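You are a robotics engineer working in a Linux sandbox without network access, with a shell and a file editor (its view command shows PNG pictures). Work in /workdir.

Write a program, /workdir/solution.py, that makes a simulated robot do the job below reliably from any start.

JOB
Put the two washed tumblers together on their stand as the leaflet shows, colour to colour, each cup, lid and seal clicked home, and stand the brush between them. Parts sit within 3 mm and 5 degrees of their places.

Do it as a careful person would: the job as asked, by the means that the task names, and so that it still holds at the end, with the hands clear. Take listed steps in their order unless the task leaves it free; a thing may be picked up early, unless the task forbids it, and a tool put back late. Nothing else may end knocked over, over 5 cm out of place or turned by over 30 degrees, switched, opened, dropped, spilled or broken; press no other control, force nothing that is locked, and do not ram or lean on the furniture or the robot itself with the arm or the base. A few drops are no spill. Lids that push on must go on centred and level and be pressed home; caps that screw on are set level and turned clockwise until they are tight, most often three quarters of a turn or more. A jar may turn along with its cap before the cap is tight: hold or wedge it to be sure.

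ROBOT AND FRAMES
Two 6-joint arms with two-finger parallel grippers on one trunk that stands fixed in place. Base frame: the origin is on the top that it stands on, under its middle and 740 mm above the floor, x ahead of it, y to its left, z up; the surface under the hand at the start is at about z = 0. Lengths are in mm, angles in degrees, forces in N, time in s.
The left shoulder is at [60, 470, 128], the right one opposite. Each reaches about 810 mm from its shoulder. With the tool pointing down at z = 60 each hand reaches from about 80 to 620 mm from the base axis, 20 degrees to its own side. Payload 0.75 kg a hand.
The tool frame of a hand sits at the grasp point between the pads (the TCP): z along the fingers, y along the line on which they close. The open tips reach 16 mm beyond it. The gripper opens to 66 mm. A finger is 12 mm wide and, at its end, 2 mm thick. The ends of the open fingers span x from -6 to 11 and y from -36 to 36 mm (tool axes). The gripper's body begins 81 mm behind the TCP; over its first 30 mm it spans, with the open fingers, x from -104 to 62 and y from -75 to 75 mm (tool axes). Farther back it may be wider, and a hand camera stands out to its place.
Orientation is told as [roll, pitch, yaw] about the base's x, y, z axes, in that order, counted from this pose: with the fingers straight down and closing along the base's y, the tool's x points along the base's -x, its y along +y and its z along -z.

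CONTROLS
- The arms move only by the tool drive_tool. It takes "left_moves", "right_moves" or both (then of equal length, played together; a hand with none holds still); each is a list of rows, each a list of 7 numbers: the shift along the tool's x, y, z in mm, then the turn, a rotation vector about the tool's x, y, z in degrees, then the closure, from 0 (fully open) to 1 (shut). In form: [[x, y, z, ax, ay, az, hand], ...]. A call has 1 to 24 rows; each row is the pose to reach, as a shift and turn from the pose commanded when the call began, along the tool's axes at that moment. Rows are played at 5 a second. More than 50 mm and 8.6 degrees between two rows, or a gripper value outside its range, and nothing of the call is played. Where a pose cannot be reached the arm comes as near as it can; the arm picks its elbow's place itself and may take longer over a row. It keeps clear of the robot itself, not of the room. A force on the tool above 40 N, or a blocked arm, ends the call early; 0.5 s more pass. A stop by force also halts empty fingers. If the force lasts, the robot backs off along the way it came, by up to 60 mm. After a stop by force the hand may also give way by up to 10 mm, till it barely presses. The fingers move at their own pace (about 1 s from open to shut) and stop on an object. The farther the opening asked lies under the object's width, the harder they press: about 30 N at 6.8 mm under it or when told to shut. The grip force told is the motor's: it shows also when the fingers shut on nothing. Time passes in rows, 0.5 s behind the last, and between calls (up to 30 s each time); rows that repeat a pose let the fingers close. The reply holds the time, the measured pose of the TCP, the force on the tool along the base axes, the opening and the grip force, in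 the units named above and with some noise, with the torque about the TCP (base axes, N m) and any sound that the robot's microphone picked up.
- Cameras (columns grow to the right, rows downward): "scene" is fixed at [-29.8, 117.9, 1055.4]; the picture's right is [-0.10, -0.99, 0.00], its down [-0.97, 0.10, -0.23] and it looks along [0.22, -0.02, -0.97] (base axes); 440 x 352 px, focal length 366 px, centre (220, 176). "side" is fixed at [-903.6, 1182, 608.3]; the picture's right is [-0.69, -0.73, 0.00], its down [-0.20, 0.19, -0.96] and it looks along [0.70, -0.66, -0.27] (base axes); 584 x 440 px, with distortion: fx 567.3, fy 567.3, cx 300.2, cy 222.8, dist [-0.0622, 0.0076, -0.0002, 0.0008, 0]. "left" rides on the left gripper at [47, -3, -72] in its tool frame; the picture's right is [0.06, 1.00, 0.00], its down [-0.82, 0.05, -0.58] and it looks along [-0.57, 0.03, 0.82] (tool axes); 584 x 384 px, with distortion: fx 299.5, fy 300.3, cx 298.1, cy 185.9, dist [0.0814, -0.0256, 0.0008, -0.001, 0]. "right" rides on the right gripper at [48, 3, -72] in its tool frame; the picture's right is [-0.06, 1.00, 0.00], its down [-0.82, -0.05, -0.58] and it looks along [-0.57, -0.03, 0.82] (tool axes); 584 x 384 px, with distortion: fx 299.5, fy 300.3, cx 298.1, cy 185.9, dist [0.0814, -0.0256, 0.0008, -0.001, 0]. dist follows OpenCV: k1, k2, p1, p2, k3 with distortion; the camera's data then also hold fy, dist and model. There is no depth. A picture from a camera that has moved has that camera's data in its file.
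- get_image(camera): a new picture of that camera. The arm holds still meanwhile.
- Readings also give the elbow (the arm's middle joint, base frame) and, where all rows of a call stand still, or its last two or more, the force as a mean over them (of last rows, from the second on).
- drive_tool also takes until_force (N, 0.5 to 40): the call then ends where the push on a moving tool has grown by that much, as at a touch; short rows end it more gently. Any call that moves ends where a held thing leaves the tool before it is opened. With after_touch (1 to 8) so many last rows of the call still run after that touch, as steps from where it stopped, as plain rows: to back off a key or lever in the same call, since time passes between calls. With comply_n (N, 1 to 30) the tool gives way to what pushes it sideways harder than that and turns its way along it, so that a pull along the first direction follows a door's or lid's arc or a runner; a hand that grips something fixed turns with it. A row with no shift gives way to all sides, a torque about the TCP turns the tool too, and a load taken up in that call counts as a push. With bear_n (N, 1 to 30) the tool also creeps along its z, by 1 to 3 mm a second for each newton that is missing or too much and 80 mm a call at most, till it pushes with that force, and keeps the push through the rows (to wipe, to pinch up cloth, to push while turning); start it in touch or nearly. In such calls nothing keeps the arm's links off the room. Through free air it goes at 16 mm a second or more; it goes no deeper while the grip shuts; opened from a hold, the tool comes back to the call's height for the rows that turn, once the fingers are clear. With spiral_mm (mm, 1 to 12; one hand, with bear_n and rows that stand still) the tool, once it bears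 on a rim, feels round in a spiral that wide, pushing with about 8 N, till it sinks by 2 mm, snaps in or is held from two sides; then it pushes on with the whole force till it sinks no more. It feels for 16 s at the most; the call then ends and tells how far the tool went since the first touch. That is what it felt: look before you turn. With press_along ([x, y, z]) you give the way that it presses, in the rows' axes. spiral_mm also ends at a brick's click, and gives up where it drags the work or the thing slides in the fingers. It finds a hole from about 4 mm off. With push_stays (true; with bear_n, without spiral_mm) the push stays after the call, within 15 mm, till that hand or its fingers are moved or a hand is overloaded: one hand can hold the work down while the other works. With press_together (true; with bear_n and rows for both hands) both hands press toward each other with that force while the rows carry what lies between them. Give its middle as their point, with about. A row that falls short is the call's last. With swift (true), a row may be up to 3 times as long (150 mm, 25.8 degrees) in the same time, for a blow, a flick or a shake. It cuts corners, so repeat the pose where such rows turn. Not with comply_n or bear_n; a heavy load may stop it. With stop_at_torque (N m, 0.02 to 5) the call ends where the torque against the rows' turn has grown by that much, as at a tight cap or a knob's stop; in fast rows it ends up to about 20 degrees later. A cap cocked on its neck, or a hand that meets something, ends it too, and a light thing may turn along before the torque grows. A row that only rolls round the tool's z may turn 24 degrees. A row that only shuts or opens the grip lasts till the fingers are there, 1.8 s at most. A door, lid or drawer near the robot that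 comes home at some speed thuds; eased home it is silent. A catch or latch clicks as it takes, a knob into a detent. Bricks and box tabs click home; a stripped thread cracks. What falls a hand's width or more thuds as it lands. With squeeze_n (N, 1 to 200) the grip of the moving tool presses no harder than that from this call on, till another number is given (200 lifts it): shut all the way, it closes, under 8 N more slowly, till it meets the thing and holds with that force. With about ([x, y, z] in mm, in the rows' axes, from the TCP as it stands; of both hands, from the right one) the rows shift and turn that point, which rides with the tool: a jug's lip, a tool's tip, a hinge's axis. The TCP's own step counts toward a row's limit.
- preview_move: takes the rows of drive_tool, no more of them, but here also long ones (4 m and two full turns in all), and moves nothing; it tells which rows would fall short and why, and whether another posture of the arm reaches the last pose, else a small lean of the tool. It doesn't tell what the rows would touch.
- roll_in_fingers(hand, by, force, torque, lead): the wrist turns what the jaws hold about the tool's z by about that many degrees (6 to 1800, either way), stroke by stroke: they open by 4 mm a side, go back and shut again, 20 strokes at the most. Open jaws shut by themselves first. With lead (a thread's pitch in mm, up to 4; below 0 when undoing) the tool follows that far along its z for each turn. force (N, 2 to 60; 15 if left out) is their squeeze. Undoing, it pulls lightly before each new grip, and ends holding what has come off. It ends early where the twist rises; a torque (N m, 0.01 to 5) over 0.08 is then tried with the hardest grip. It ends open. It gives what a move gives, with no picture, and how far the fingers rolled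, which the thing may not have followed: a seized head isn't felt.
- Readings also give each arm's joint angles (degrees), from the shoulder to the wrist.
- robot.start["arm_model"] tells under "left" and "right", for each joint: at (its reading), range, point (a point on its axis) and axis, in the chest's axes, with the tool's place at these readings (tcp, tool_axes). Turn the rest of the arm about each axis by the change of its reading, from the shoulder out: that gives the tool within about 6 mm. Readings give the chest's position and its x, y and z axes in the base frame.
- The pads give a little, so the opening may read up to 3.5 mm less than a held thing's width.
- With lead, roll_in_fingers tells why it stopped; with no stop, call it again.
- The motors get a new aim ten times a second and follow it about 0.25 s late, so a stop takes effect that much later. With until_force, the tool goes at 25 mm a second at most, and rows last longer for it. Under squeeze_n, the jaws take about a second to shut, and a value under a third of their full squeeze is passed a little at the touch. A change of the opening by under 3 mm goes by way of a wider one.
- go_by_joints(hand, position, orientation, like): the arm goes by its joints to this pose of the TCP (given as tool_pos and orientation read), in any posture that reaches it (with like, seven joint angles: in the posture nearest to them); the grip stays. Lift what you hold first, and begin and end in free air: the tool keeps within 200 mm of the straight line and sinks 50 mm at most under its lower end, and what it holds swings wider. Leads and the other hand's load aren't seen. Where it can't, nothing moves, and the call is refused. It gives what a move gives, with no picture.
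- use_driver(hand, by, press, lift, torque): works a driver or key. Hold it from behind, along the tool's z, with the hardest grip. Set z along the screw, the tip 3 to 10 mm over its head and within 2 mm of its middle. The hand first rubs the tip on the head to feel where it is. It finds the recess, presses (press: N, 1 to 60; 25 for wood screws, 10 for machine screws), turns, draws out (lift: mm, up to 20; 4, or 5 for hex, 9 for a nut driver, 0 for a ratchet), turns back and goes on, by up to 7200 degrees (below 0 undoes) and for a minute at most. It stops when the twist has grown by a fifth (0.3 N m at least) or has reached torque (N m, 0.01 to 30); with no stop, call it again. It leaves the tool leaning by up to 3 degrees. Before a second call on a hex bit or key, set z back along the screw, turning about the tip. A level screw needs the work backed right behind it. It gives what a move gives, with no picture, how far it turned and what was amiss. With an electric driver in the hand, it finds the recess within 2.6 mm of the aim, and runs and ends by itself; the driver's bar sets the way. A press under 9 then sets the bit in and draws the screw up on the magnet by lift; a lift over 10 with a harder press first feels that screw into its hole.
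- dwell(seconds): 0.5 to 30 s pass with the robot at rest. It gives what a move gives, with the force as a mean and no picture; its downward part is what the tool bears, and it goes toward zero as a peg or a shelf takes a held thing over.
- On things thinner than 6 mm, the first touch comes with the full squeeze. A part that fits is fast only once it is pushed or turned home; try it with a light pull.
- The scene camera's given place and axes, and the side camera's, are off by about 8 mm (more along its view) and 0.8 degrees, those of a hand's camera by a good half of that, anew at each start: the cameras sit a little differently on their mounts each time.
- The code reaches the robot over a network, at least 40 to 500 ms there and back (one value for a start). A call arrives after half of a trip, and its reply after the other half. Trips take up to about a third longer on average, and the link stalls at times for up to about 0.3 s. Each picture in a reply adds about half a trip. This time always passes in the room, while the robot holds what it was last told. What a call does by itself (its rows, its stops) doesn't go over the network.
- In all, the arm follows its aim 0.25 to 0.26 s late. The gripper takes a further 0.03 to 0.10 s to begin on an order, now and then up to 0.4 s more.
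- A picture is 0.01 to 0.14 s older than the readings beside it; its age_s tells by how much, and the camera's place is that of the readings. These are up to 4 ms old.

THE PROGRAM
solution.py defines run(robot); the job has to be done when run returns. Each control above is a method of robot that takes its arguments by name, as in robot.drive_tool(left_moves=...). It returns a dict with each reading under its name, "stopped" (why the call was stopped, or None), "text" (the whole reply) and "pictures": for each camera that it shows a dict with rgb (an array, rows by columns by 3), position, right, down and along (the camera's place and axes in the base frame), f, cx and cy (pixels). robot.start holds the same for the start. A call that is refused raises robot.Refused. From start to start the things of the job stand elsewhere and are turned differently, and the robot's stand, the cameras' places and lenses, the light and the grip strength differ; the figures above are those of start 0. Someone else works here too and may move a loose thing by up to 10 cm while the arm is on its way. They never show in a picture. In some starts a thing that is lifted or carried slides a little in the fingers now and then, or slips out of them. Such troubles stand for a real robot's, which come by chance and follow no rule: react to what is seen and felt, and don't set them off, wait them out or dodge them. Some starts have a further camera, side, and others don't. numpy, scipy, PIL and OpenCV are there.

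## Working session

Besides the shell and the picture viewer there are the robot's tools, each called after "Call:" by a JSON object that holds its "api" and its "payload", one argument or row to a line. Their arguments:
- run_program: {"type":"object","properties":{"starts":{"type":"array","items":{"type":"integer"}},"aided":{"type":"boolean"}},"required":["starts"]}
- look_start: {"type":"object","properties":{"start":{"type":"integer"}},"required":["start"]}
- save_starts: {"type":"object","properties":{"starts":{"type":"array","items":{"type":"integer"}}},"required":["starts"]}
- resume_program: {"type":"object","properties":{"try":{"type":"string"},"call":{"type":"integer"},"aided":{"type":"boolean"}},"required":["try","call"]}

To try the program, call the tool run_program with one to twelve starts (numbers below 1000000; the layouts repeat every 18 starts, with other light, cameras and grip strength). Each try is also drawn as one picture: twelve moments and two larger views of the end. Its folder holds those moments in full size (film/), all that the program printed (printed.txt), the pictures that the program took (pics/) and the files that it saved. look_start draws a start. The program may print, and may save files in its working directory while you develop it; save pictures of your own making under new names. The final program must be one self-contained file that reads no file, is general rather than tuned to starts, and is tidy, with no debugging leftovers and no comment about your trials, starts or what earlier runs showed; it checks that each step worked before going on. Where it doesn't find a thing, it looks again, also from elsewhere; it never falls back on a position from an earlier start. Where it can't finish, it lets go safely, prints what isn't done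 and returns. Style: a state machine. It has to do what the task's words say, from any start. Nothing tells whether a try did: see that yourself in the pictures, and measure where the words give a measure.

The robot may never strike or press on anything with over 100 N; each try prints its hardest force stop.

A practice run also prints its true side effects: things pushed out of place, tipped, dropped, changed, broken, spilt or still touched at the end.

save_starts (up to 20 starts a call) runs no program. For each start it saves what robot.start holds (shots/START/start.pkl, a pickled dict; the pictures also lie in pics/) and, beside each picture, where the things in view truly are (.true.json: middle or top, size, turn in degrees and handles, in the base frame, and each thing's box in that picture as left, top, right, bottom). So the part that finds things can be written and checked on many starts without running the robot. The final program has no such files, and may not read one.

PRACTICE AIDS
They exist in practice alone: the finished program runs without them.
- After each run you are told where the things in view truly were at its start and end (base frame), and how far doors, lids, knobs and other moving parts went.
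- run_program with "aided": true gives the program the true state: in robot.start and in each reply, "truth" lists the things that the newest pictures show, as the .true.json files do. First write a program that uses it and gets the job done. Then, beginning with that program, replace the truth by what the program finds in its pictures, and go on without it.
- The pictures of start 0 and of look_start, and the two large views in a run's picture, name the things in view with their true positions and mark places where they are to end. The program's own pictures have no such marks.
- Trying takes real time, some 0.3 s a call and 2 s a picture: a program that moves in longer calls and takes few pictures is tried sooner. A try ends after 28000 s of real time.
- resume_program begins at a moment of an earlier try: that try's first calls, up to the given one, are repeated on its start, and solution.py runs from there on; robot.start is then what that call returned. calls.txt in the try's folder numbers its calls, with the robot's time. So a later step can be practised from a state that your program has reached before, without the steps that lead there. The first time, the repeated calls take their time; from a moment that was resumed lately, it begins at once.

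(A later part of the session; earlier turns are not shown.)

```bash
cd /workdir; cat src/a_geometry.py src/b_shapes.py src/c_picture.py
```

```text
import contextlib
import functools
import re
from dataclasses import dataclass, replace

import cv2
import numpy as np
from scipy.sparse.csgraph import dijkstra
from scipy.spatial.transform import Rotation

# ---------------------------------------------------------------- geometry

UP = np.array([0., 0., 1.])
FINGERS_DOWN = np.diag([-1., 1., -1.])


def unit(v):
    return v / np.maximum(np.linalg.norm(v, axis=-1, keepdims=True), 1e-9)


def turn(axis, degrees):
    """Rotation matrix about coordinate axis 0, 1 or 2."""
    c, s = np.cos(np.radians(degrees)), np.sin(np.radians(degrees))
    i, j = (axis + 1) % 3, (axis + 2) % 3
    m = np.eye(3)
    m[i, i], m[i, j], m[j, i], m[j, j] = c, -s, s, c
    return m


def pose(position=(0, 0, 0), rotation=None):
    m = np.eye(4)
    m[:3, 3] = position
    if rotation is not None:
        m[:3, :3] = rotation
    return m


def inverse(m):
    return pose(-m[:3, :3].T @ m[:3, 3], m[:3, :3].T)


def apply(m, points):
    return np.asarray(points, float) @ m[:3, :3].T + m[:3, 3]


def raised(m, dz):
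    return pose(UP * dz) @ m


def step_pose(step):
    """Pose of a six-vector: shift in mm, then rotation vector in degrees."""
    return pose(step[:3], cv2.Rodrigues(np.radians(step[3:]).astype(float))[0])


def pose_step(m):
    return np.r_[m[:3, 3], Rotation.from_matrix(m[:3, :3]).as_rotvec(degrees=True)]


def adjoint(m):
    """Carries a small six-vector step from frame m into the frame that m is given in."""
    (x, y, z), r = np.radians(m[:3, 3]), m[:3, :3]
    a = np.zeros((6, 6))
    a[:3, :3] = a[3:, 3:] = r
    a[:3, 3:] = np.array([[0, -z, y], [z, 0, -x], [-y, x, 0]]) @ r
    return a


def bearing(v):
    return np.degrees(np.arctan2(v[1], v[0]))


def angle_between(a, b):
    return np.degrees(np.arccos(np.clip(unit(a) @ unit(b), -1, 1)))


def leaning(heading, lean):
    """Tool rotation with level jaws, the fingers leaning from straight down toward heading."""
    return turn(2, heading) @ turn(1, -lean) @ FINGERS_DOWN


# -------------------------------------------------------------- kinematics

SHOULDER = {'left': np.array([60., 470., 128.]), 'right': np.array([60., -470., 128.])}
JOINT_SIGN = {'left': np.array([-1., 1, 1, -1, 1, -1]), 'right': np.ones(6)}
JOINT_AXIS = (2, 1, 1, 2, 1, 2)
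LINKS = np.array([[0, 0, 0], [59.55, 0, 300], [0, 0, 0], [0, 0, 300], [0, 0, 0], [0, 0, 199.7]])
JOINT_LOW = np.array([-170., -95., 22., -168., 12., -170.])
JOINT_HIGH = np.array([170., 65., 165., 168., 121., 170.])


def forward(side, q, twists=False):
    """Tool pose for joint angles; on request also each joint's step per degree."""
    p, r, columns = SHOULDER[side], np.eye(3), []
    for axis, sign, angle, link in zip(JOINT_AXIS, JOINT_SIGN[side], q, LINKS):
        if twists:
            columns.append(adjoint(pose(p, r))[:, 3 + axis] * sign)
        r = r @ turn(axis, sign * angle)
        p = p + r @ link
    return (pose(p, r), np.array(columns).T) if twists else pose(p, r)


def backward(side, tool):
    """Joint angles for a tool pose (elbow up, wrist bent forward), or None out of reach."""
    upper, fore = np.linalg.norm(LINKS[1]), LINKS[3, 2]
    crook = np.arctan2(LINKS[1, 0], LINKS[1, 2])
    wrist = tool[:3, 3] - tool[:3, 2] * LINKS[5, 2] - SHOULDER[side]
    c = (wrist @ wrist - upper ** 2 - fore ** 2) / (2 * upper * fore)
    if abs(c) > 1:
        return None
    bend = np.arccos(c)
    lift = np.arctan2(np.hypot(*wrist[:2]), wrist[2]) - np.arctan2(fore * np.sin(bend), upper + fore * c)
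    arm = np.r_[bearing(wrist), np.degrees([lift - crook, bend + crook])]
    m = (turn(2, arm[0]) @ turn(1, arm[1] + arm[2])).T @ tool[:3, :3]
    hand = np.degrees([np.arctan2(m[1, 2], m[0, 2]), np.arccos(np.clip(m[2, 2], -1, 1)),
                       np.arctan2(m[2, 1], -m[2, 0])])
    return np.r_[arm, hand] * JOINT_SIGN[side]


def elbow_at(side, q):
    return SHOULDER[side] + turn(2, q[0] * JOINT_SIGN[side][0]) @ turn(1, q[1]) @ LINKS[1]


def joint_margin(q):
    return -1. if q is None else min((q - JOINT_LOW).min(), (JOINT_HIGH - q).min())


def joint_load(side, q):
    """Rough share of the arm's weight that each joint bears."""
    elbow = turn(2, q[0] * JOINT_SIGN[side][0]) @ turn(1, q[1] + q[2])
    hand = np.cross(forward(side, q)[:3, 2], -UP)
    pitch = hand @ (elbow @ turn(2, q[3] * JOINT_SIGN[side][3]))[:, 1]
    fore = np.sin(np.radians(q[1] + q[2]))
    return np.array([0, .55 * np.sin(np.radians(q[1] + 11)) + .35 * fore + .1 * pitch,
                     .75 * fore + .25 * pitch, hand @ elbow[:, 2] * JOINT_SIGN[side][3], pitch, 0])


# ------------------------------------------------------------------ shapes

class Turned:
    """A turned solid: its (radius, height) outline, a paint for each stretch, and its marked corners."""

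    def __init__(self, outline, paints, marked=(), at=(0, 0, 0)):
        self.corner = np.array(outline, float)
        self.run = np.roll(self.corner, -1, 0) - self.corner
        self.normal = unit(self.run[:, ::-1] * [1, -1])
        self.paints, self.marked, self.at = paints, marked, np.array(at, float)
        self.radius, self.height = self.corner.max(0)
        around = np.radians(np.arange(0, 360, 30))
        self.hull = np.vstack([self.ring(self.corner[i], around) for i in range(len(self.corner))]) + self.at

    @staticmethod
    def ring(rz, angles):
        rz = np.broadcast_to(rz, (len(angles), 2))
        return np.c_[rz[:, 0] * np.cos(angles), rz[:, 0] * np.sin(angles), rz[:, 1]]

    def facing(self, stretch, rz, angles, eye):
        """How squarely a stretch faces the eye at these angles, times the distance."""
        across = eye[0] * np.cos(angles) + eye[1] * np.sin(angles)
        return self.normal[stretch, 0] * (across - rz[0]) + self.normal[stretch, 1] * (eye[2] - rz[1])

    def edges(self, eye, spacing):
        """Yields points, tangents and outward directions of the edges that can show from the eye."""
        eye = eye - self.at
        for i, rz in enumerate(self.corner):
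            if rz[0] > 0:
                a = np.linspace(0, 2 * np.pi, int(np.clip(2 * np.pi * rz[0] / spacing, 16, 120)), False)
                before, after = self.facing(i - 1, rz, a, eye), self.facing(i, rz, a, eye)
                convex = self.run[i - 1] @ self.normal[i] > 0
                a = a[(before * after < 0) & convex | (i in self.marked) & (np.maximum(before, after) > 0)]
                yield (self.ring(rz, a) + self.at, self.ring((1, 0), a + np.pi / 2),
                       self.ring(unit(self.normal[i - 1] + self.normal[i]), a))
            count = int(np.linalg.norm(self.run[i]) / spacing)
            if self.normal[i, 0] > .7 and count:
                grazing = (rz[0] - self.normal[i, 1] * (eye[2] - rz[1]) / self.normal[i, 0]) / np.hypot(*eye[:2])
                if abs(grazing) < 1:
                    a = np.arctan2(eye[1], eye[0]) + np.repeat([1, -1], count) * np.arccos(grazing)
                    along = np.tile(np.arange(count) + .5, 2)[:, None] / count
                    yield (self.ring(rz + along * self.run[i], a) + self.at,
                           self.ring(unit(self.run[i]), a), self.ring(self.normal[i], a))

    def patches(self, eye):
        """Yields painted points that face the eye, with their paint and apparent area."""
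        eye = eye - self.at
        around = np.arctan2(eye[1], eye[0]) + np.radians(np.arange(0, 360, 24))
        for i, paint in enumerate(self.paints):
            length = np.linalg.norm(self.run[i])
            count = int(length / 16) + 1
            for j in range(count * (paint != '.')):
                rz = self.corner[i] + self.run[i] * (j + .5) / count
                square = self.facing(i, rz, around, eye) / np.linalg.norm(eye - UP * rz[1])
                a = around[square > .4]
                yield (self.ring(rz + .3 * self.normal[i], a) + self.at, paint,
                       square[square > .4] * rz[0] * length / count)

    def hides(self, points, eye):
        """Which of the lines of sight from the points to the eye pass through the solid."""
        start, sight = (points - self.at)[:, None], (eye - points)[:, None]
        rise = np.where(self.run[:, 1] == 0, .02, self.run[:, 1])
        slope = self.run[:, 0] / rise
        r0, dr = self.corner[:, 0] + slope * (start[..., 2] - self.corner[:, 1]), slope * sight[..., 2]
        a = (sight[..., :2] ** 2).sum(-1) - dr ** 2
        b = (sight[..., :2] * start[..., :2]).sum(-1) - r0 * dr
        square = b * b - a * ((start[..., :2] ** 2).sum(-1) - r0 ** 2)
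        t = (np.array([1, -1])[:, None, None] * np.sqrt(np.abs(square)) - b) / np.where(a == 0, 1e-9, a)
        share = (start[..., 2] + t * sight[..., 2] - self.corner[:, 1]) / rise
        return ((square > 0) & (t > 0) & (t < 1) & (share >= 0) & (share <= 1)).any((0, 2))


class Flat:
    """Straight edges, and painted points between them."""

    def __init__(self, lines, paint='.', points=np.zeros((0, 3)), area=0.):
        self.lines, self.paint, self.points, self.area = np.array(lines, float), paint, np.array(points, float), area
        self.hull = self.lines.reshape(-1, 3)

    def edges(self, eye, spacing):
        for start, end in self.lines:
            along = np.linspace(.06, .94, int(np.linalg.norm(end - start) / spacing / 1.5) + 2)[:, None]
            yield start + along * (end - start), unit(end - start) + 0 * along, UP + 0 * along

    def patches(self, eye):
        if len(self.points):
            yield self.points, self.paint, np.full(len(self.points), self.area)

    def hides(self, points, eye):
        return np.zeros(len(points), bool)


class Shape:
    def __init__(self, *pieces):
        self.pieces = pieces
        self.hull = np.vstack([piece.hull for piece in pieces])
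        self.middle = (self.hull.min(0) + self.hull.max(0)) / 2
        self.reach = np.linalg.norm(self.hull - self.middle, axis=1).max()
        self.radius, self.height = np.hypot(*self.hull[:, :2].T).max(), self.hull[:, 2].max()
        self.girth_doubt = 0 if isinstance(pieces[0], Flat) else 30 / self.radius

    def edges(self, eye):
        spacing = max(np.linalg.norm(eye - self.middle) / 75, .8)
        return [np.vstack(x) for x in zip(*(e for piece in self.pieces for e in piece.edges(eye, spacing)))]

    def patches(self, eye):
        found = [p for piece in self.pieces for p in piece.patches(eye)]
        return (np.vstack([np.zeros((0, 3))] + [points for points, _, _ in found]),
                np.array([PAINTS.index(paint) for points, paint, _ in found for _ in points], int),
                np.concatenate([np.zeros(0)] + [area for _, _, area in found]))


PAINTS = 'towld'                    # teal, orange, wood, light, dark
COLOURS = ('teal', 'orange')
BOARD_TOP = 12.
RING_AT = {'teal': (-56.5, -5.8, BOARD_TOP), 'orange': (56.5, -5.8, BOARD_TOP)}
TUBE_AT = (0, 31.65, BOARD_TOP)
OUTLINES = {
    'ring': ([(30.55, 0), (35.4, 0), (35.4, 12.4), (32.45, 12.4), (30.55, 10.5)], '.ccc.', (0, 1)),
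    'boot': ([(0, 0), (27.9, 0), (29.4, 2.4), (29.5, 30), (27.05, 30), (25.7, 4.3), (0, 4.3)], '..c.cc.', (3, 4)),
    'cup': ([(0, 0), (22.4, 0), (24.6, 2.3), (24.6, 25), (26, 45), (28.1, 65), (29, 80), (28.9, 96.5),
             (28.9, 105), (26.7, 105), (20, 4), (0, 4)], '..ccccc.....', (7,)),
    'lid': ([(9.1, 0), (24, 0), (25, 1.9), (25, 8.65), (29.4, 8.65), (29.4, 19.55), (27.95, 21.9),
             (10.7, 21.9), (9.1, 20.4)], '....c.c..', (8,)),
    'seal': ([(4.85, 0), (7.4, 0), (8.4, 1.7), (8.4, 7.85), (13.4, 7.85), (13.4, 16.7), (12, 19), (7.05, 19),
              (4.85, 15.8)], '....c.c..', (7,)),
    'straw': ([(0, 0), (4, 0), (4, 170), (0, 170)], '.c..', ()),
    'brush': ([(0, 0), (3.5, 0), (5, 2), (5, 112), (2.2, 116), (0, 116)], '..l...', ()),
    'bristles': ([(0, 134.5), (1, 134.5), (4, 137), (4, 172), (1, 174), (0, 174)], '..d...', ()),
}


def turned(kind, colour='', at=(0, 0, 0)):
    outline, paints, marked = OUTLINES[kind]
    return Turned(outline, paints.replace('c', colour[:1]), marked, at)


def part_shape(kind, colour):
    return Shape(turned(kind), turned('bristles')) if kind == 'brush' else Shape(turned(kind, colour))


def stand_shape():
    corners = [(x, y, BOARD_TOP - .5) for x, y in ((-100, -48), (100, -48), (100, 48), (-100, 48))]
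    wood = [(x, y, BOARD_TOP + .3) for x in (-88, -57, -20, 20, 57, 88) for y in (-43, -6, 40)]
    board = Flat(list(zip(corners, np.roll(corners, 1, 0))), 'w', [p for p in wood if p[1] != -6 or abs(p[0]) == 57], 90)
    tube = Turned([(6.2, 0), (10.2, 0), (10.2, 45.8), (6.2, 45.8)], '.w..', (3,), TUBE_AT)
    return Shape(board, tube, *(turned('ring', colour, RING_AT[colour]) for colour in COLOURS))


def finger_shape(width):
    """The edges of the two fingers that their own camera sees."""
    lines = np.array([[(-15.9, 3.9, -23), (-1.65, -.1, 15.8)], [(-1.65, -.1, 15.8), (8.4, -.07, 15.8)],
                      [(8.4, 1.3, 15.8), (16, 19, -23)]]) + [0, width / 2, 0]
    return Shape(Flat(np.vstack([lines, lines * [1, -1, 1]])))


def slab(near, far):
    """Corners of a block between two cross-sections, each (x from, x to, y from, y to, z)."""
    return np.array([(x, y, s[4]) for s in (near, far) for x in s[:2] for y in s[2:4]], float)


def hand_blocks(width):
    """The hand as blocks in the tool frame: four for the fingers, then carriage, rail, camera, bracket, wrist."""
    half = width / 2
    finger = [slab((-1.7, 8.4, 0, 1.5, 15.8), (-16, 16, 3.9, 19, -23)) + [0, half, 0],
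              slab((-16, 16, 3.9, 19, -23), (-27, 25, 6, 24, -46)) + [0, half, 0]]
    return finger + [f * [1, -1, 1] for f in finger] + [
        slab((-28, 33, -half - 26, half + 26, -44), (-28, 33, -half - 32, half + 32, -72)),
        slab((-27, 27, -75, 75, -72), (-27, 27, -75, 75, -102)),
        slab((27, 62, -16, 16, -66), (27, 62, -16, 16, -100)),
        slab((-104, -27, -24, 24, -81), (-104, -27, -24, 24, -128)),
        slab((-35, 35, -42, 42, -102), (-35, 35, -42, 42, -230))]


@functools.lru_cache
def hand_points(width):
    """Points over the hand's surface, and the berth that each should keep from things."""
    points = []
    for block in hand_blocks(width):
        corners = block.reshape(2, 2, 2, 3)
        spacing = 30 if block[0, 2] < -100 else 16
        shares = [np.linspace(0, 1, int(np.abs(np.diff(corners, axis=i)).max() / spacing) + 2) for i in range(3)]
        blend = np.einsum('ia,jb,kc,abcx->ijkx', *(np.c_[1 - s, s] for s in shares), corners)
        outer = np.ones(blend.shape[:3], bool)
        outer[1:-1, 1:-1, 1:-1] = False
        points.append(blend[outer])
    points = np.vstack(points)
    return points, np.interp(points[:, 2], [-45, 8], [8, 0])


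# ---------------------------------------------------------------- pictures

def camera_pose(data):
    u, _, vt = np.linalg.svd(np.c_[data['right'], data['down'], data['along']])
    return pose(data['position'], u @ vt)


class Lens:
    def __init__(self, data):
        self.size = np.array(data['rgb'].shape[1::-1])
        self.focal = np.array([data['f'], data.get('fy', data['f'])])
        self.centre = np.array([data['cx'], data['cy']])
        self.dist = np.array(data.get('dist', np.zeros(5)), float)

    def project(self, points):
        xy = points[..., :2] / np.maximum(points[..., 2:], 1)
        x, y = xy[..., 0], xy[..., 1]
        k1, k2, p1, p2, k3 = self.dist
        r2 = np.minimum(x * x + y * y, 2.5)
        skew = np.stack([2 * p1 * x * y + p2 * (r2 + 2 * x * x), 2 * p2 * x * y + p1 * (r2 + 2 * y * y)], -1)
        bent = xy * (1 + r2 * (k1 + r2 * (k2 + r2 * k3)))[..., None] + skew * (r2 < 2.5)[..., None]
        return bent * self.focal + self.centre

    def rays(self, pixels):
        flat = cv2.undistortPoints(((pixels - self.centre) / self.focal).reshape(-1, 1, 2), np.eye(3), self.dist)
        return np.c_[flat[:, 0], np.ones(len(flat))]

    def cover(self, mask, points, grow):
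        """Fills the outline of camera-frame points into the mask, grown by some pixels."""
        points = points[points[:, 2] > 8]
        if len(points) > 2:
            hull = cv2.convexHull(np.clip(self.project(points), -5000, 5000).round().astype(np.int32))
            cv2.fillConvexPoly(mask, hull, 1)
            cv2.polylines(mask, [hull], True, 1, 2 * grow)

    def lookup(self, maps, layers, pixels):
        """Values of stacked maps at the pixels; the maps' border stands for all that lies outside."""
        at = np.clip(pixels + .5, 0, self.size - 1).astype(int)
        return maps[layers, at[..., 1], at[..., 0]]


class Picture:
    """A picture's paint masks and edges."""
    DIRECTIONS = 8

    def __init__(self, data):
        self.lens = Lens(data)
        smooth = cv2.GaussianBlur(data['rgb'].astype(np.float32), (0, 0), .7) + 4
        chroma = -np.diff(np.log(smooth), axis=2)
        light = smooth.mean(2)
        usable = (light > 25) & (light < 235)
        grey = np.zeros(2)
        for spread in (.4, .15, .08):
            plain = usable & (np.linalg.norm(chroma - grey, axis=2) < spread)
            grey = np.median(chroma[plain], axis=0) if plain.any() else grey
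        red, yellow = np.moveaxis(chroma - grey, 2, 0)
        self.light = light
        standing_out = light / cv2.blur(light, (41, 41))
        paints = np.array([(-red - .1) / .12, np.minimum((red - .17) / .12, (yellow - .04) / .1),
                           np.minimum((red + yellow - .2) / .2, (.55 - red) / .1),
                           np.minimum((standing_out - 1.05) / .15, (.35 - np.hypot(red, yellow)) / .1),
                           np.minimum((.97 - standing_out) / .12, (.35 - np.hypot(red, yellow)) / .1)])
        self.paints = self.framed(np.clip(paints, 0, 1))
        r, g, b = np.moveaxis(np.sqrt(smooth * np.exp([-grey[0], 0, grey[1]])) * 20, 2, 0)
        self.opponent = np.dstack([(r + g + b) / 3, 1.5 * (r - g), 1.5 * (g - b)]).astype(np.float32)
        dx, dy = (cv2.Sobel(self.opponent, cv2.CV_32F, *order, scale=1 / 8) for order in ((1, 0), (0, 1)))
        total = (dx * dx + dy * dy).sum(2) + 1e-6
        self.grain = max(float(np.sqrt(np.median(total))), .8)
        strength = np.clip((np.sqrt(total) / self.grain - 2) / 6, 0, 1)
        layers = []
        for a in np.arange(self.DIRECTIONS) * np.pi / self.DIRECTIONS:
            share = ((dx * np.float32(np.cos(a)) + dy * np.float32(np.sin(a))) ** 2).sum(2) / total
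            layers.append(strength * np.clip(share * 5 - 3.7, 0, 1))
        self.edges = [self.framed(np.array([cv2.GaussianBlur(layer, (0, 0), blur) for layer in layers]))
                      for blur in (1., 3.)]

    @staticmethod
    def framed(maps):
        maps[:, [0, -1]] = maps[:, :, [0, -1]] = 0
        return maps

    def nearest_edges(self, pixels, normals, reach):
        """For each pixel the offset along its normal to the likeliest edge, and whether there is one."""
        offsets = np.arange(-reach - 1, reach + 1.01, .5)
        line = pixels[:, None] + normals[:, None] * offsets[:, None]
        values = 0
        for aside in (-1, 0, 1):
            at = (line + aside * (normals[:, None, ::-1] * [1, -1])).astype(np.float32)
            values = values + cv2.remap(self.opponent, at, None, cv2.INTER_LINEAR, borderMode=cv2.BORDER_REPLICATE) / 3
        slope = np.linalg.norm(values[:, 2:] - values[:, :-2], axis=2) / self.grain
        before, here, after = slope[:, :-2], slope[:, 1:-1], slope[:, 2:]
        offsets = offsets[2:-2]
        merit = ((here >= after) & (here > before) & (here > 2.5)) * np.minimum(here, 15)
        merit = merit * np.exp(-1.4 * (offsets / reach) ** 2)
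        best = np.arange(len(pixels)), merit.argmax(1)
        fine = .25 * (before[best] - after[best]) / np.minimum(before[best] - 2 * here[best] + after[best], -1e-6)
        return offsets[best[1]] + fine, merit[best] > 0
```

```bash
cd /workdir; cat src/d_estimate.py
```

```text
# -------------------------------------------------------------- estimation

class Belief:
    """One Kalman filter over the errors of the arms and the poses of all things."""

    def __init__(self):
        self.nodes, self.cov = [], np.zeros((0, 0))

    def add(self, node, sigma):
        first = len(self.cov)
        self.cov = np.pad(self.cov, (0, len(sigma)))
        index = np.arange(first, len(self.cov))
        self.cov[index, index] = np.square(sigma)
        if node not in self.nodes:
            self.nodes.append(node)
        return index

    def update(self, jacobian, fit):
        cross = self.cov @ jacobian.T
        gain = cross @ np.linalg.inv(np.eye(6) + fit.information @ jacobian @ cross)
        self.cov -= gain @ fit.information @ cross.T
        self.cov = (self.cov + self.cov.T) / 2
        for node in self.nodes:
            node.correct(gain @ fit.evidence)


class Node:
    """A frame whose pose on its parent (the table, if there is none) is being estimated."""

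    def __init__(self, belief, parent=None, local=np.eye(4), sigma=(0,) * 6):
        self.belief, self.parent, self.local = belief, parent, local
        self.index = belief.add(self, sigma)

    def frame(self):
        return self.parent.frame() @ self.local if self.parent else self.local

    def jacobian(self):
        columns = self.parent.jacobian() if self.parent else np.zeros((6, len(self.belief.cov)))
        columns[:, self.index] += adjoint(self.frame())
        return columns

    def correct(self, change):
        self.local = self.local @ step_pose(change[self.index])

    def doubt(self, sigma, about):
        """Covariance of the node's own step, for deviations told in the frame about."""
        spread = adjoint(inverse(self.frame()) @ about) * np.array(sigma)
        return spread @ spread.T

    def loosen(self, cov):
        self.belief.cov[np.ix_(self.index, self.index)] += cov

    def fade(self, share):
        self.belief.cov[self.index] *= share
        self.belief.cov[:, self.index] *= share


class Flange(Node):
    """The true tool frame: the joint readings plus their offsets and flex, and a small wandering rest."""
    WANDER = np.array([.5, .5, .4, .1, .1, .1])

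    def __init__(self, belief, side, q):
        super().__init__(belief, sigma=self.WANDER)
        self.side, self.q, self.error = side, q, np.zeros(12)
        self.error_index = belief.add(self, [1.5, 1.5, 1.5, 2, 2, 2.5, 0, .7, .7, .7, .7, 0])

    def offsets(self, q):
        return self.error[:6] + self.error[6:] * joint_load(self.side, q)

    def frame(self, q=None):
        q = self.q if q is None else q
        return forward(self.side, q + self.offsets(q)) @ self.local

    def readings_for(self, frame):
        q = backward(self.side, frame @ inverse(self.local))
        return None if q is None else q - self.offsets(q)

    def jacobian(self):
        columns = super().jacobian()
        twists = forward(self.side, self.q + self.offsets(self.q), True)[1]
        columns[:, self.error_index] = np.hstack([twists, twists * joint_load(self.side, self.q)])
        return columns

    def correct(self, change):
        super().correct(change)
        self.error = self.error + change[self.error_index]

    def moved_to(self, q):
        share = np.exp(-np.linalg.norm(q - self.q) / 15)
        self.q, self.local = q, step_pose(pose_step(self.local) * share)
        self.fade(share)
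        self.loosen(np.diag((1 - share ** 2) * self.WANDER ** 2))
        drifting = self.error_index[:6]
        self.belief.cov[drifting, drifting] += (1 - share) * .02 ** 2


class Thing(Node):
    """Something in the scene: known once found, missed when not where it was, fast when it cannot shift on its parent."""

    def __init__(self, belief, kind, colour, shape):
        super().__init__(belief)
        self.kind, self.colour, self.shape = kind, colour, shape
        self.name = f'{colour} {kind}'.strip()
        self.known = self.missed = self.fast = False
        self.pivot = pose(shape.middle)

    def put(self, parent, frame, sigma, pivot=None):
        """Starts the estimate afresh. Deviations are told about the pivot, along its axes."""
        self.parent, self.local = parent, inverse(parent.frame()) @ frame if parent else frame
        self.pivot = inverse(frame) @ (pose(apply(frame, self.shape.middle)) if pivot is None else pivot)
        self.known, self.missed, self.fast = True, False, False
        self.fade(0)
        self.loosen(self.spread(sigma))

    def spread(self, sigma):
        return self.doubt(sigma, self.frame() @ self.pivot)

    def lost(self):
        return not self.known or self.missed and self.parent is None

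    def middle(self):
        return apply(self.frame(), self.shape.middle)

    def rests_on(self, other):
        return self.parent is other or isinstance(self.parent, Thing) and self.parent.rests_on(other)


class View:
    """What a camera at some pose can see: hands are masked out, things hide each other."""

    def __init__(self, lens, camera, blocks, things):
        self.lens, self.camera = lens, camera
        self.mask = np.zeros(lens.size[::-1], np.uint8)
        for block in blocks:
            lens.cover(self.mask, apply(inverse(camera), block), 4)
        cv2.rectangle(self.mask, (0, 0), tuple(int(n) - 1 for n in lens.size), 1, 6)
        self.placed = [(thing, thing.frame()) for thing in things]

    def open_to_view(self, thing, frame, points):
        """Which points of the thing are in the picture and unhidden, and which are not hidden by itself."""
        eye = self.camera[:3, 3]
        seen = apply(inverse(self.camera) @ frame, points)
        local_eye = apply(inverse(frame), eye)
        free = ~np.any([piece.hides(points, local_eye) for piece in thing.shape.pieces], 0)
        shown = free & (seen[:, 2] > 20) & (self.lens.lookup(self.mask[None], 0, self.lens.project(seen)) == 0)
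        for other, at in self.placed:
            if other is not thing and shown.any():
                middle = apply(at, other.shape.middle) - eye
                sight = unit(apply(frame, points) - eye)
                near = shown & (np.linalg.norm(np.cross(sight, middle), axis=1) < other.shape.reach)
                if near.any():
                    there, its_eye = apply(inverse(at) @ frame, points[near]), apply(inverse(at), eye)
                    shown[near] = ~np.any([piece.hides(there, its_eye) for piece in other.shape.pieces], 0)
        return shown, free

    def edges(self, thing, frame):
        """The thing's edge points that show, their tangents and outward directions, and their share of its outline."""
        points, tangents, outward = thing.shape.edges(apply(inverse(frame), self.camera[:3, 3]))
        shown, free = self.open_to_view(thing, frame, points + .4 * outward)
        return points[shown], tangents[shown], outward[shown], shown.sum() / max(free.sum(), 1)

    def patches(self, thing, frame):
        points, paints, areas = thing.shape.patches(apply(inverse(frame), self.camera[:3, 3]))
        shown = self.open_to_view(thing, frame, points)[0] if len(points) else []
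        return points[shown], paints[shown], areas[shown]


class Fit:
    """Fits a thing's edges to a picture, from a guess with a covariance, and scores the result."""

    def __init__(self, picture, view, thing, frame, cov):
        self.picture, self.view, self.thing, self.frame, self.cov = picture, view, thing, frame, cov
        self.step, self.information, self.evidence = np.zeros(6), np.zeros((6, 6)), np.zeros(6)
        self.relative = inverse(view.camera) @ frame
        self.scale = picture.lens.focal[0] / max(apply(self.relative, thing.shape.middle)[2], 50)
        self.edge = self.paint = self.score = 0.
        self.sample()

    def result(self):
        return self.frame @ step_pose(self.step)

    def sample(self):
        self.points, self.tangents, self.outward, self.shown = self.view.edges(self.thing, self.result())
        self.usable = len(self.points) >= 12

    def pixels(self, points):
        return self.picture.lens.project(apply(self.relative @ step_pose(self.step), points))

    def outline(self):
        pixels = self.pixels(self.points)
        return pixels, unit(self.pixels(self.points + .5 * self.tangents) - pixels)[:, ::-1] * [1, -1]

    def jacobian(self, points, directions):
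        """How far the points move along picture directions, per step of the thing."""
        relative = self.relative @ step_pose(self.step)
        seen = apply(relative, points)
        pull = np.c_[directions, -(directions * seen[:, :2]).sum(1) / seen[:, 2]]
        pull = (pull * self.picture.lens.focal[0] / seen[:, 2:]) @ relative[:3, :3]
        return np.c_[pull, np.radians(np.cross(points, pull))]

    def search(self, effort=1.):
        """Tries poses drawn from the covariance, ever closer round the best; returns that one's merit."""
        picture, lookup = self.picture, self.picture.lens.lookup
        few = slice(None, None, len(self.points) // 60 + 1)
        pixels, normals = (x[few] for x in self.outline())
        layers = np.round(np.arctan2(normals[:, 1], normals[:, 0]) / np.pi * picture.DIRECTIONS).astype(int)
        patches, paints, areas = self.view.patches(self.thing, self.result())
        some = slice(None, None, len(patches) // 30 + 1)
        points = np.vstack([self.points[few], patches[some]])
        values, vectors = np.linalg.eigh(self.cov)
        root = vectors * np.sqrt(np.maximum(values, 0))
        motion = self.jacobian(np.repeat(points, 2, 0), np.tile(np.eye(2), (len(points), 1))) @ root
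        _, sizes, modes = np.linalg.svd(motion / np.sqrt(len(points)), full_matrices=False)
        if sizes[0] < 1.2:
            return 1.
        motion, start = (motion @ modes.T).T.astype(np.float32), self.pixels(points).astype(np.float32)
        count = int(np.clip(effort * 20 * np.prod(1 + sizes / 2.5), 150, 6000 * effort))
        random, best = np.random.default_rng(0), np.zeros((1, 6))
        for level, spread in ((1, 1.4), (1, np.minimum(3.5 / sizes, .7)), (0, np.minimum(2 / sizes, .5)),
                              (0, np.minimum(1 / sizes, .3))):
            tries = np.vstack([best, best[np.arange(count) % len(best)] + random.normal(size=(count, 6)) * spread])
            moved = start + (tries.astype(np.float32) @ motion).reshape(len(tries), -1, 2)
            merit = lookup(picture.edges[level], layers % picture.DIRECTIONS, moved[:, :len(pixels)]).mean(1)
            if len(patches):
                share = lookup(picture.paints, paints[some], moved[:, len(pixels):]) @ areas[some] / areas[some].sum()
                merit = merit * (.1 + share)
            merit = merit * np.exp(-.015 * (tries ** 2).sum(1))
            best, count = tries[np.argsort(-merit)[:count // 60 + 2]], max(count // 2, 150)
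        self.step = self.step + root @ modes.T @ best[0]
        self.sample()
        return merit.max()

    def refine(self):
        for reach in (7, 5, 4, 3, 2, 2, 1.5):
            if reach in (4, 1.5):
                self.sample()
            if not self.usable:
                return self
            pixels, normals = self.outline()
            offsets, found = self.picture.nearest_edges(pixels, normals, reach)
            jacobian = self.jacobian(self.points, normals)
            blur = np.hypot(.2, .12 * self.scale)
            weights = found / (1 + (offsets / (blur + .15 * reach)) ** 2) ** 2 / blur ** 2 * 20 / (len(pixels) + 20)
            # Light and blur make a thing look thicker or thinner, so its girth tells little of its distance.
            along = np.clip(self.points[:, 2:] / self.thing.shape.height, 0, 1)
            girth = np.sign(((self.pixels(self.points + .3 * self.outward) - pixels) * normals).sum(1, keepdims=True))
            girth = girth * np.c_[along, 1 - along] * blur * self.thing.shape.girth_doubt
            weighted = girth.T * weights
            weighted = jacobian.T * weights - jacobian.T @ weighted.T @ np.linalg.solve(np.eye(2) + weighted @ girth, weighted)
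            self.information, self.evidence = weighted @ jacobian, weighted @ (offsets + jacobian @ self.step)
            self.step = self.cov @ np.linalg.solve(np.eye(6) + self.information @ self.cov, self.evidence)
        self.edge = np.mean(found & (np.abs(offsets) < .55 + 1.2 * blur))
        points, paints, areas = self.view.patches(self.thing, self.result())
        self.paint = 1.
        if len(points) > 3:
            self.paint = self.picture.lens.lookup(self.picture.paints, paints, self.pixels(points)) @ areas / areas.sum()
        self.score = self.edge * min(1., self.paint / .75)
        return self

    def solve(self):
        if self.usable:
            self.search()
        return self.refine()
```

```bash
cd /workdir; cat src/e_arm.py src/f_scene.py
```

```text
# -------------------------------------------------------------------- arms

PAD = np.array([3.4, 0, 11])        # where the fingers bear on a part, in their frame


class Trouble(Exception):
    """A step did not go as planned."""


class Stopped(Trouble):
    """The robot ended a move early."""


class Link:
    """Passes calls on to the robot and keeps the sounds that come with its replies."""

    def __init__(self, robot):
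        self.robot, self.sounds = robot, []

    def call(self, control, **arguments):
        try:
            reply = getattr(self.robot, control)(**arguments)
        except self.robot.Refused as refusal:
            raise Trouble(f'{control} was refused: {refusal}') from refusal
        self.sounds += re.findall('snap|pop', str(reply.get('heard', '')))
        return reply


class Arm:
    """One arm: its readings, the estimate of its true pose, and its motion."""
    OPEN = 66.
    # reading minus command after a joint has last moved down or up its scale, in degrees
    LAG = np.array([[.2, .5, .9, .25, .35, .2], [-.2, .1, 0., -.25, -.25, -.2]])
    SLACK = np.array([.06, .1, .06, .04, .04, .1])      # smaller turns are not worth making
    GIVE = np.array([.2, .125, .15, .6, .5, 1.])        # degrees per N m

    def __init__(self, link, side, belief):
        self.link, self.side = link, side
        self.closure, self.held = 0., None
        self.learned = np.zeros((2, 6))
        self.read(link.robot.start)
        self.aim, self.aim_known = self.q - self.lag(self.q).mean(0), False
        data = link.robot.start['pictures'][side]
        self.lens, self.mount = Lens(data), inverse(forward(side, self.q)) @ camera_pose(data)
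        self.flange = Flange(belief, side, self.q)
        self.camera = Node(belief, self.flange, self.mount, (3.2, 3.2, 5.5, .5, .5, .5))
        self.fingers = Thing(belief, 'fingers', '', finger_shape(self.OPEN))
        self.fingers.put(self.flange, self.flange.frame(), (.8, .3, .8, .3, .3, .3), self.flange.frame())

    def read(self, reply):
        def told(name):
            return reply[f'{self.side}_{name}']
        rotation = Rotation.from_euler('xyz', told('orientation'), degrees=True).as_matrix() @ FINGERS_DOWN
        self.q = np.delete(told('joint angles'), 2)
        self.q = self.sharpened(pose(told('tool_pos'), rotation))
        self.width, self.force = told('grip_width'), np.array(told('contact_force'))

    def sharpened(self, tool):
        """The joint readings, made to agree with the more finely told tool pose."""
        near, twists = forward(self.side, self.q, True)
        weight = np.r_[[.4] * 3, np.ones(3), [.2] * 6]
        rows = np.vstack([adjoint(inverse(near)) @ twists, np.eye(6)]) * weight[:, None]
        wanted = np.r_[pose_step(inverse(near) @ tool), np.zeros(6)] * weight
        return self.q + np.linalg.lstsq(rows, wanted, rcond=None)[0]

    def frame(self, q=None):
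        """Where the fingers truly are at these readings."""
        return self.flange.frame(self.q if q is None else q) @ self.fingers.local

    def solve(self, frame):
        """The readings at which the fingers truly are at the frame, or None."""
        q = self.flange.readings_for(frame @ inverse(self.fingers.local))
        return q if joint_margin(q) > 0 else None

    def camera_at(self, frame):
        return frame @ inverse(self.fingers.local) @ self.camera.local

    def blocks(self, frame, width=None):
        return [apply(frame, block) for block in hand_blocks(self.width if width is None else width)]

    def body(self, q, width=OPEN, load=None):
        """Points on the hand, its load and the forearm at readings q, and the berth that each should keep."""
        frame, (points, berth) = self.frame(q), hand_points(round(width))
        load = np.zeros((0, 3)) if load is None else load
        forearm = np.linspace(apply(frame, (0, 0, -200)), elbow_at(self.side, q), 7)
        return (np.vstack([apply(frame, np.vstack([points, load])), forearm]),
                np.r_[berth, np.zeros(len(load)), np.full(len(forearm), 45)])

    def lag(self, q):
        lag = self.LAG + self.learned
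        lag[0, 1] += 1.4 * joint_load(self.side, q)[1]
        return lag

    def send(self, aims, **options):
        """Plays joint commands as rows."""
        for first in range(0, len(aims), 24):
            some, base = aims[first:first + 24], inverse(forward(self.side, self.aim))
            rows = [[*pose_step(base @ forward(self.side, aim)).tolist(), self.closure] for aim in some]
            reply = self.link.call('drive_tool', **{self.side + '_moves': rows}, **options)
            self.read(reply)
            self.aim = some[-1]
            if reply['stopped'] or 'out of reach' in reply['text']:
                self.aim, self.aim_known = self.q, False
                raise Stopped(reply['stopped'] or 'out of reach')

    def anchor(self):
        """Makes the robot's commanded pose known again, after the start or a stop."""
        if not self.aim_known:
            self.aim = self.q - self.lag(self.q).mean(0)
            tool = forward(self.side, self.aim)
            angles = Rotation.from_matrix(tool[:3, :3] @ FINGERS_DOWN).as_euler('xyz', degrees=True)
            self.read(self.link.call('go_by_joints', hand=self.side, position=tool[:3, 3].tolist(),
                                     orientation=angles.tolist(), like=np.insert(self.q, 2, 0).tolist()))
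            self.aim_known = True

    def rows_along(self, aims, pace, ease):
        """Spaces commands along a chain of joint commands: fast in the middle, slow at the ends."""
        steps = [pose_step(inverse(forward(self.side, a)) @ forward(self.side, b)) for a, b in zip(aims, aims[1:])]
        travelled = np.cumsum([0] + [max(np.linalg.norm(s[:3]), 5.8 * np.linalg.norm(s[3:]), 1e-3) for s in steps])
        marks = [0.]
        while marks[-1] < travelled[-1]:
            marks.append(marks[-1] + min(ease, pace, max(12., .6 * (travelled[-1] - marks[-1]))))
            ease *= 2.2
        marks = travelled[-1] * (1 - np.array(marks[-2::-1]) / marks[-1])
        return list(np.array([np.interp(marks, travelled, joint) for joint in np.transpose(aims)]).T)

    def move(self, *legs, pace=42., ease=8., learn=True):
        """Goes along chains of joint readings, leading each joint by the lag of the way it turns."""
        self.anchor()
        start, q, aim, rows = self.q, self.q, self.aim, []
        way = np.full(6, -1)
        for leg in legs:
            aims = [aim]
            aim = np.r_[q[0] - self.lag(q)[:, 0].mean(), aim[1:]]
            for goal in leg:
                pieces = int(np.abs(goal - q).max() / 3) + 1
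                turning = np.abs(goal - q) > self.SLACK
                way = np.where(turning, goal > q, way)
                for share in np.arange(1, pieces + 1) / pieces:
                    between = q + (goal - q) * share
                    aim = np.where(turning, between - self.lag(between)[way, range(6)], aim)
                    aims.append(aim)
                q = np.where(turning, goal, q)
            rows += self.rows_along(aims, pace, ease)
        self.send(rows)
        for joint in np.flatnonzero((np.abs(self.q - start) > .1) & (way >= 0) & learn):
            self.learned[way[joint], joint] += .6 * np.clip(self.q[joint] - q[joint], -.6, .6)

    def straight(self, goal, start=None):
        """Joint readings along the straight line to the goal, or None if some are out of reach."""
        start = self.frame() if start is None else start
        step = pose_step(inverse(start) @ goal)
        pieces = int(max(np.linalg.norm(step[:3]), 4 * np.linalg.norm(step[3:])) / 15) + 1
        chain = [self.solve(start @ step_pose(step * i / pieces)) for i in range(1, pieces + 1)]
        return None if any(q is None for q in chain) else chain

    def glide(self, goal, pace=20., ease=3., learn=True):
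        chain = self.straight(goal)
        if chain is None:
            raise Trouble(f'the {self.side} hand cannot reach its goal')
        self.move(chain, pace=pace, ease=ease, learn=learn)

    def creep(self, point, target):
        """Brings a point that rides on the fingers to a target near by.

        The arm only sinks, and the wrist does the sideways part: the big joints stick when they turn back.
        """
        off = target - apply(self.frame(), point)
        q = self.solve(raised(self.frame(), min(off[2], 0)))
        if q is None:
            raise Trouble(f'the {self.side} hand cannot reach its goal')
        if np.hypot(*off[:2]) > .4:
            q[3:5] += np.clip(np.linalg.lstsq(self.twists(target)[:2, 3:5], off[:2], rcond=.15)[0], -1, 1)
        self.move([q], pace=10., ease=4., learn=False)

    def settle(self, goal, point, tolerance):
        """Comes to rest with a point that rides on the fingers over its place in the goal."""
        self.glide(goal)
        for _ in range(4):
            off = apply(goal, point) - apply(self.frame(), point)
            if np.hypot(*off[:2]) > 3.5 or off[2] > 2.5:
                self.glide(raised(goal, 7 * (off[2] > 2.5)))
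            elif np.hypot(*off[:2]) > tolerance or off[2] < -1.5:
                self.creep(point, apply(goal, point))
            else:
                break

    def twists(self, point):
        """How a point on the hand moves and turns per degree of each joint."""
        return adjoint(pose(-point)) @ forward(self.side, self.q + self.flange.offsets(self.q), True)[1]

    def push(self, rest, force):
        """Commands the soft joints so far beyond the rest command that the fingers bear down with a force."""
        lever = self.twists(apply(self.frame(), PAD))[2]
        self.send([rest - self.GIVE * np.degrees(force * lever) / 1000])

    def relax(self):
        """Takes all load off what the fingers touch."""
        self.anchor()
        self.send(self.rows_along([self.aim, self.q - self.lag(self.q).mean(0)], 25., 25.))

    def set_fingers(self, width, squeeze=200.):
        self.anchor()
        self.closure = float(np.clip(1 - width / self.OPEN, 0, 1))
        self.send([self.aim] * 2, squeeze_n=squeeze)


# ------------------------------------------------------------------- scene

RODS = ('straw', 'brush')
LYING = turn(1, 90)
ROD_HEIGHT = 18.
FOUND, KEPT = .62, .5               # scores that a new and a tracked thing must reach


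def clusters(points, radius, most):
    """Middles of the densest groups of table points."""
    middles = []
    while len(points) > 5 and len(middles) < most:
        near = np.linalg.norm(points[:, None] - points, axis=2) < radius
        group = near[near.sum(1).argmax()]
        middles.append(points[group].mean(0))
        points = points[np.linalg.norm(points - middles[-1], axis=1) > radius]
    return middles


def streaks(points, most):
    """Both ends of the longest thin streaks among table points."""
    found = []
    while len(points) > 15 and len(found) < most:
        angles = np.radians(np.arange(0, 180, 2))
        across = points[:, :2] @ [-np.sin(angles), np.cos(angles)]
        gap = np.abs(across[::len(points) // 40 + 1, None] - across)
        near = (gap < 5) & (np.linalg.norm(points[::len(points) // 40 + 1, None] - points, axis=2) < 180)[..., None]
        merit = near.sum(1) - ((gap > 8) & (gap < 16)).sum(1)
        seed, angle = np.unravel_index(merit.argmax(), merit.shape)
        streak, points = points[near[seed, :, angle]], points[~near[seed, :, angle]]
        direction = np.linalg.svd(streak - streak.mean(0), full_matrices=False)[2][0]
        ends = np.percentile((streak - streak.mean(0)) @ direction, [1, 99])
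        if np.ptp(ends) > 45:
            found.append(streak.mean(0) + ends[:, None] * direction)
    return found


class Leaflet:
    """The leaflet stands facing the robot like a tent; it is lighter than what lies before and beside it."""
    BACK, HALF, HEIGHT = 96., 210., 265.
    PLACES = np.mgrid[280:680:6, -280:281:12, :1].reshape(3, -1).T
    YAWS = range(-12, 13, 3)

    def __init__(self):
        self.merit, self.frame = np.zeros((len(self.YAWS), len(self.PLACES))), None

    def weigh(self, picture, view):
        foot = [[(4, y, 12), (-12, y, 0)] for y in range(-195, 196, 30)]
        sides = [[(z * self.BACK / self.HEIGHT, side * (self.HALF - inset), z) for inset in (10, -14)]
                 for side in (1, -1) for z in (25, 60, 95)]
        maps = np.array([np.log(cv2.GaussianBlur(picture.light, (0, 0), 1)), view.mask == 0])
        for merit, yaw in zip(self.merit, self.YAWS):
            pairs = np.array(foot + sides) @ turn(2, yaw).T + self.PLACES[:, None, None]
            pixels = picture.lens.project(apply(inverse(view.camera), pairs))
            light, shown = (picture.lens.lookup(maps, layer, pixels) for layer in (0, 1))
            merit += (np.clip(light[..., 0] - light[..., 1] - .1, -.3, .3) * shown.min(2)).sum(1)
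        if self.merit.max() > 1.5:
            yaw, place = np.nonzero(self.merit > .95 * self.merit.max())
            self.frame = pose(self.PLACES[place].mean(0), turn(2, np.array(self.YAWS)[yaw].mean()))

    def face(self):
        corners = np.array([(-12, self.HALF + 12, 0), (self.BACK, self.HALF + 12, self.HEIGHT)])
        return apply(self.frame, np.vstack([corners, corners * [1, -1, 1]]))

    def distance(self, points):
        x, y, z = apply(inverse(self.frame), points).T
        before = (z * self.BACK - x * self.HEIGHT) / np.hypot(self.BACK, self.HEIGHT)
        return np.max([before - 5, np.abs(y) - self.HALF - 12, z - self.HEIGHT], 0)


class Scene:
    """Finds the things in the hands' pictures and keeps track of them."""

    def __init__(self, link):
        self.link, self.belief = link, Belief()
        self.arms = {side: Arm(link, side, self.belief) for side in SHOULDER}
        self.stand = Thing(self.belief, 'stand', '', stand_shape())
        self.leaflet = Leaflet()
        self.parts = {(kind, colour): Thing(self.belief, kind, colour, part_shape(kind, colour))
                      for kind in ('boot', 'cup', 'lid', 'seal', 'straw', 'brush')
                      for colour in (('',) if kind == 'brush' else COLOURS)}
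        self.things = [self.stand, *self.parts.values()]

    def present(self):
        return [thing for thing in self.things if not thing.lost()]

    def other(self, arm):
        return self.arms['left' if arm.side == 'right' else 'right']

    def view(self, arm, frame=None, other_frame=None):
        frame = arm.frame(arm.flange.q) if frame is None else frame
        other = self.other(arm)
        blocks = arm.blocks(frame)[:4] + other.blocks(other.frame() if other_frame is None else other_frame)
        return View(arm.lens, arm.camera_at(frame), blocks, self.present())

    def look(self, arm, data=None, surveying=False):
        """Takes a picture and updates all from it. Returns the fits of the things that it confirms."""
        data = data or self.link.call('get_image', camera=arm.side)['pictures'][arm.side]
        picture = Picture(data)
        arm.flange.moved_to(arm.sharpened(camera_pose(data) @ inverse(arm.mount)))
        self.other(arm).flange.moved_to(self.other(arm).q)
        if arm.width > arm.OPEN - .3:
            self.calibrate(arm, picture)
        eye = arm.camera.frame()[:3, 3]
        fits = {}
        for thing in sorted((t for t in self.things if t.known),
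                            key=lambda t: (t is not self.stand, np.linalg.norm(t.middle() - eye))):
            fits[thing] = self.track(arm, picture, thing)
        fits.update(self.discover(arm, picture, [self.stand]))
        if surveying:
            self.leaflet.weigh(picture, self.view(arm))
        fits.update(self.discover(arm, picture, self.parts.values()))
        return {thing: fit for thing, fit in fits.items() if fit}

    def fit(self, arm, picture, view, thing, frame, extra=0.):
        jacobian = adjoint(inverse(frame)) @ (thing.jacobian() - arm.camera.jacobian())
        return Fit(picture, view, thing, frame, jacobian @ self.belief.cov @ jacobian.T + extra), jacobian

    def calibrate(self, arm, picture):
        """The open fingers tell where the camera sits on the hand."""
        view = View(arm.lens, arm.camera.frame(), [], [])
        fit, jacobian = self.fit(arm, picture, view, arm.fingers, arm.fingers.frame())
        if fit.solve().score > KEPT:
            self.belief.update(jacobian, fit)

    def track(self, arm, picture, thing):
        view = self.view(arm)
        fit, jacobian = self.fit(arm, picture, view, thing, thing.frame())
        size = fit.scale * min(thing.shape.radius, 30)
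        if not fit.usable or fit.shown < .2 or size < 2.2:
            return None
        fit.solve()
        if fit.score < .7 and not thing.fast:
            shaken = thing.spread(self.freedom(thing))
            second = self.fit(arm, picture, view, thing, thing.frame(), shaken)[0].solve()
            if second.score > max(fit.score + .15, FOUND) and second.shown > .35:
                thing.loosen(shaken)
                fit = second
        if fit.score > KEPT:
            self.belief.update(jacobian, fit)
            thing.missed = False
            return fit
        if fit.shown > .5 and fit.scale > .75 and (fit.score < .3 or fit.paint < .4):
            thing.missed = True
        return None

    @staticmethod
    def room_to_be(thing, shift, twist):
        """Deviations of a thing on the table. A rod may lie on its rest, beside it or half on it."""
        return np.array([shift, shift, 5, 1.5, 1.5, twist] if thing.kind in RODS else [shift, shift, .3, .1, .1, twist])

    def freedom(self, thing):
        """How far a thing may have shifted unnoticed."""
        if thing.parent is None:
            return self.room_to_be(thing, 8, 5)
        return (4, 1, 4, 3, 8, 3) if thing.parent.kind == 'fingers' else (2, 2, 1.5, 2, 2, 0)

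    def discover(self, arm, picture, things):
        """Searches the picture for those of the things whose place is not known."""
        wanted = [thing for thing in things if thing.lost()]
        if not wanted:
            return {}
        view = self.view(arm)
        explained = view.mask.copy()
        for thing, frame in view.placed:
            for piece in thing.shape.pieces:
                arm.lens.cover(explained, apply(inverse(view.camera) @ frame, piece.hull), 3)
        if self.leaflet.frame is not None:
            arm.lens.cover(explained, apply(inverse(view.camera), self.leaflet.face()), 3)
        candidates = []
        for thing in wanted:
            fits = []
            for frame in self.guesses(picture, view, thing, explained):
                fit = self.guess(arm, picture, view, thing, frame, 1.)
                if fit.usable and fit.shown > .3:
                    fits.append((fit.search(.3), fit))
            for _, fit in sorted(fits, key=lambda x: -x[0])[:3]:
                candidates.append(max(fit.refine(), self.guess(arm, picture, view, thing, fit.result(), .3).solve(),
                                      key=lambda f: f.score))
        found = {}
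        for fit in sorted(candidates, key=lambda f: -f.score):
            thing, frame = fit.thing, fit.result()
            enough = .4 if thing is self.stand or thing.kind in RODS else .6
            if fit.score > FOUND and fit.shown > enough and thing not in found and self.room_for(thing, frame):
                thing.put(None, self.levelled(thing, frame, view.camera[:3, 3]), self.room_to_be(thing, 25, 8))
                found[thing] = self.track(arm, picture, thing)
                thing.missed = not found[thing]
        return found

    def guess(self, arm, picture, view, thing, frame, freedom):
        """A fit that starts from a rough place on the table."""
        carry = adjoint(inverse(frame))
        camera = carry @ arm.camera.jacobian()
        free = carry @ adjoint(pose(apply(frame, thing.shape.middle))) * self.room_to_be(thing, 12, 5) * freedom
        return Fit(picture, view, thing, frame, camera @ self.belief.cov @ camera.T + free @ free.T)

    def room_for(self, thing, frame):
        middle = apply(frame, thing.shape.middle)
        return thing is self.stand or all(
            np.linalg.norm((other.middle() - middle)[:2]) > 20 for other in self.present() if other is not thing)

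    @staticmethod
    def levelled(thing, frame, eye):
        """The pose standing or lying flat on the table that looks most like this one from the eye."""
        lying = thing.kind in RODS
        rotation = turn(2, bearing(frame[:3, 2])) @ LYING if lying else turn(2, bearing(frame[:3, 0]))
        sight = apply(frame, thing.shape.middle) - eye
        middle = eye + sight * ((ROD_HEIGHT if lying else thing.shape.middle[2]) - eye[2]) / sight[2]
        return pose(middle - rotation @ thing.shape.middle, rotation)

    def guesses(self, picture, view, thing, explained):
        def painted(paint, height):
            rows, columns = np.nonzero((picture.paints[PAINTS.index(paint)] > .6) & (explained == 0))
            if len(rows) < 20:
                return np.zeros((0, 3))
            rays = picture.lens.rays(np.c_[columns, rows][::len(rows) // 3000 + 1]) @ view.camera[:3, :3].T
            rays = rays[unit(rays)[:, 2] < -.3]
            points = view.camera[:3, 3] + rays * (height - view.camera[2, 3]) / rays[:, 2:]
            points = points[(np.abs(points[:, :2] - [330, 0]) < [400, 720]).all(1)]
            return points[::len(points) // 600 + 1]

        if thing.kind == 'stand':
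            return [pose(at - turn(2, yaw) @ RING_AT[colour] - 8 * UP, turn(2, yaw)) for colour in COLOURS
                    for at in clusters(painted(colour[0], BOARD_TOP + 8), 55, 4) for yaw in range(0, 360, 15)
                    if self.wood_beside(picture, view, at, turn(2, yaw) @ RING_AT[colour])]
        if thing.kind in RODS:
            paint, length = thing.colour[:1] or 'l', thing.shape.pieces[0].height
            return [pose(b - unit(b - a) * length, turn(2, bearing(b - a)) @ LYING)
                    for ends in streaks(painted(paint, ROD_HEIGHT), 4) for a, b in (ends, ends[::-1])]
        return [pose(at * [1, 1, 0]) for at in
                clusters(painted(thing.colour[0], thing.shape.middle[2]), 1.3 * thing.shape.reach, 5)]

    @staticmethod
    def wood_beside(picture, view, ring, offset):
        points = ring - (offset * np.array([[0], [.8], [1], [1.2], [2]]) * [1, 1, 0])
        pixels = picture.lens.project(apply(inverse(view.camera), points))
        return picture.lens.lookup(picture.paints, PAINTS.index('w'), pixels).mean() > .5
```

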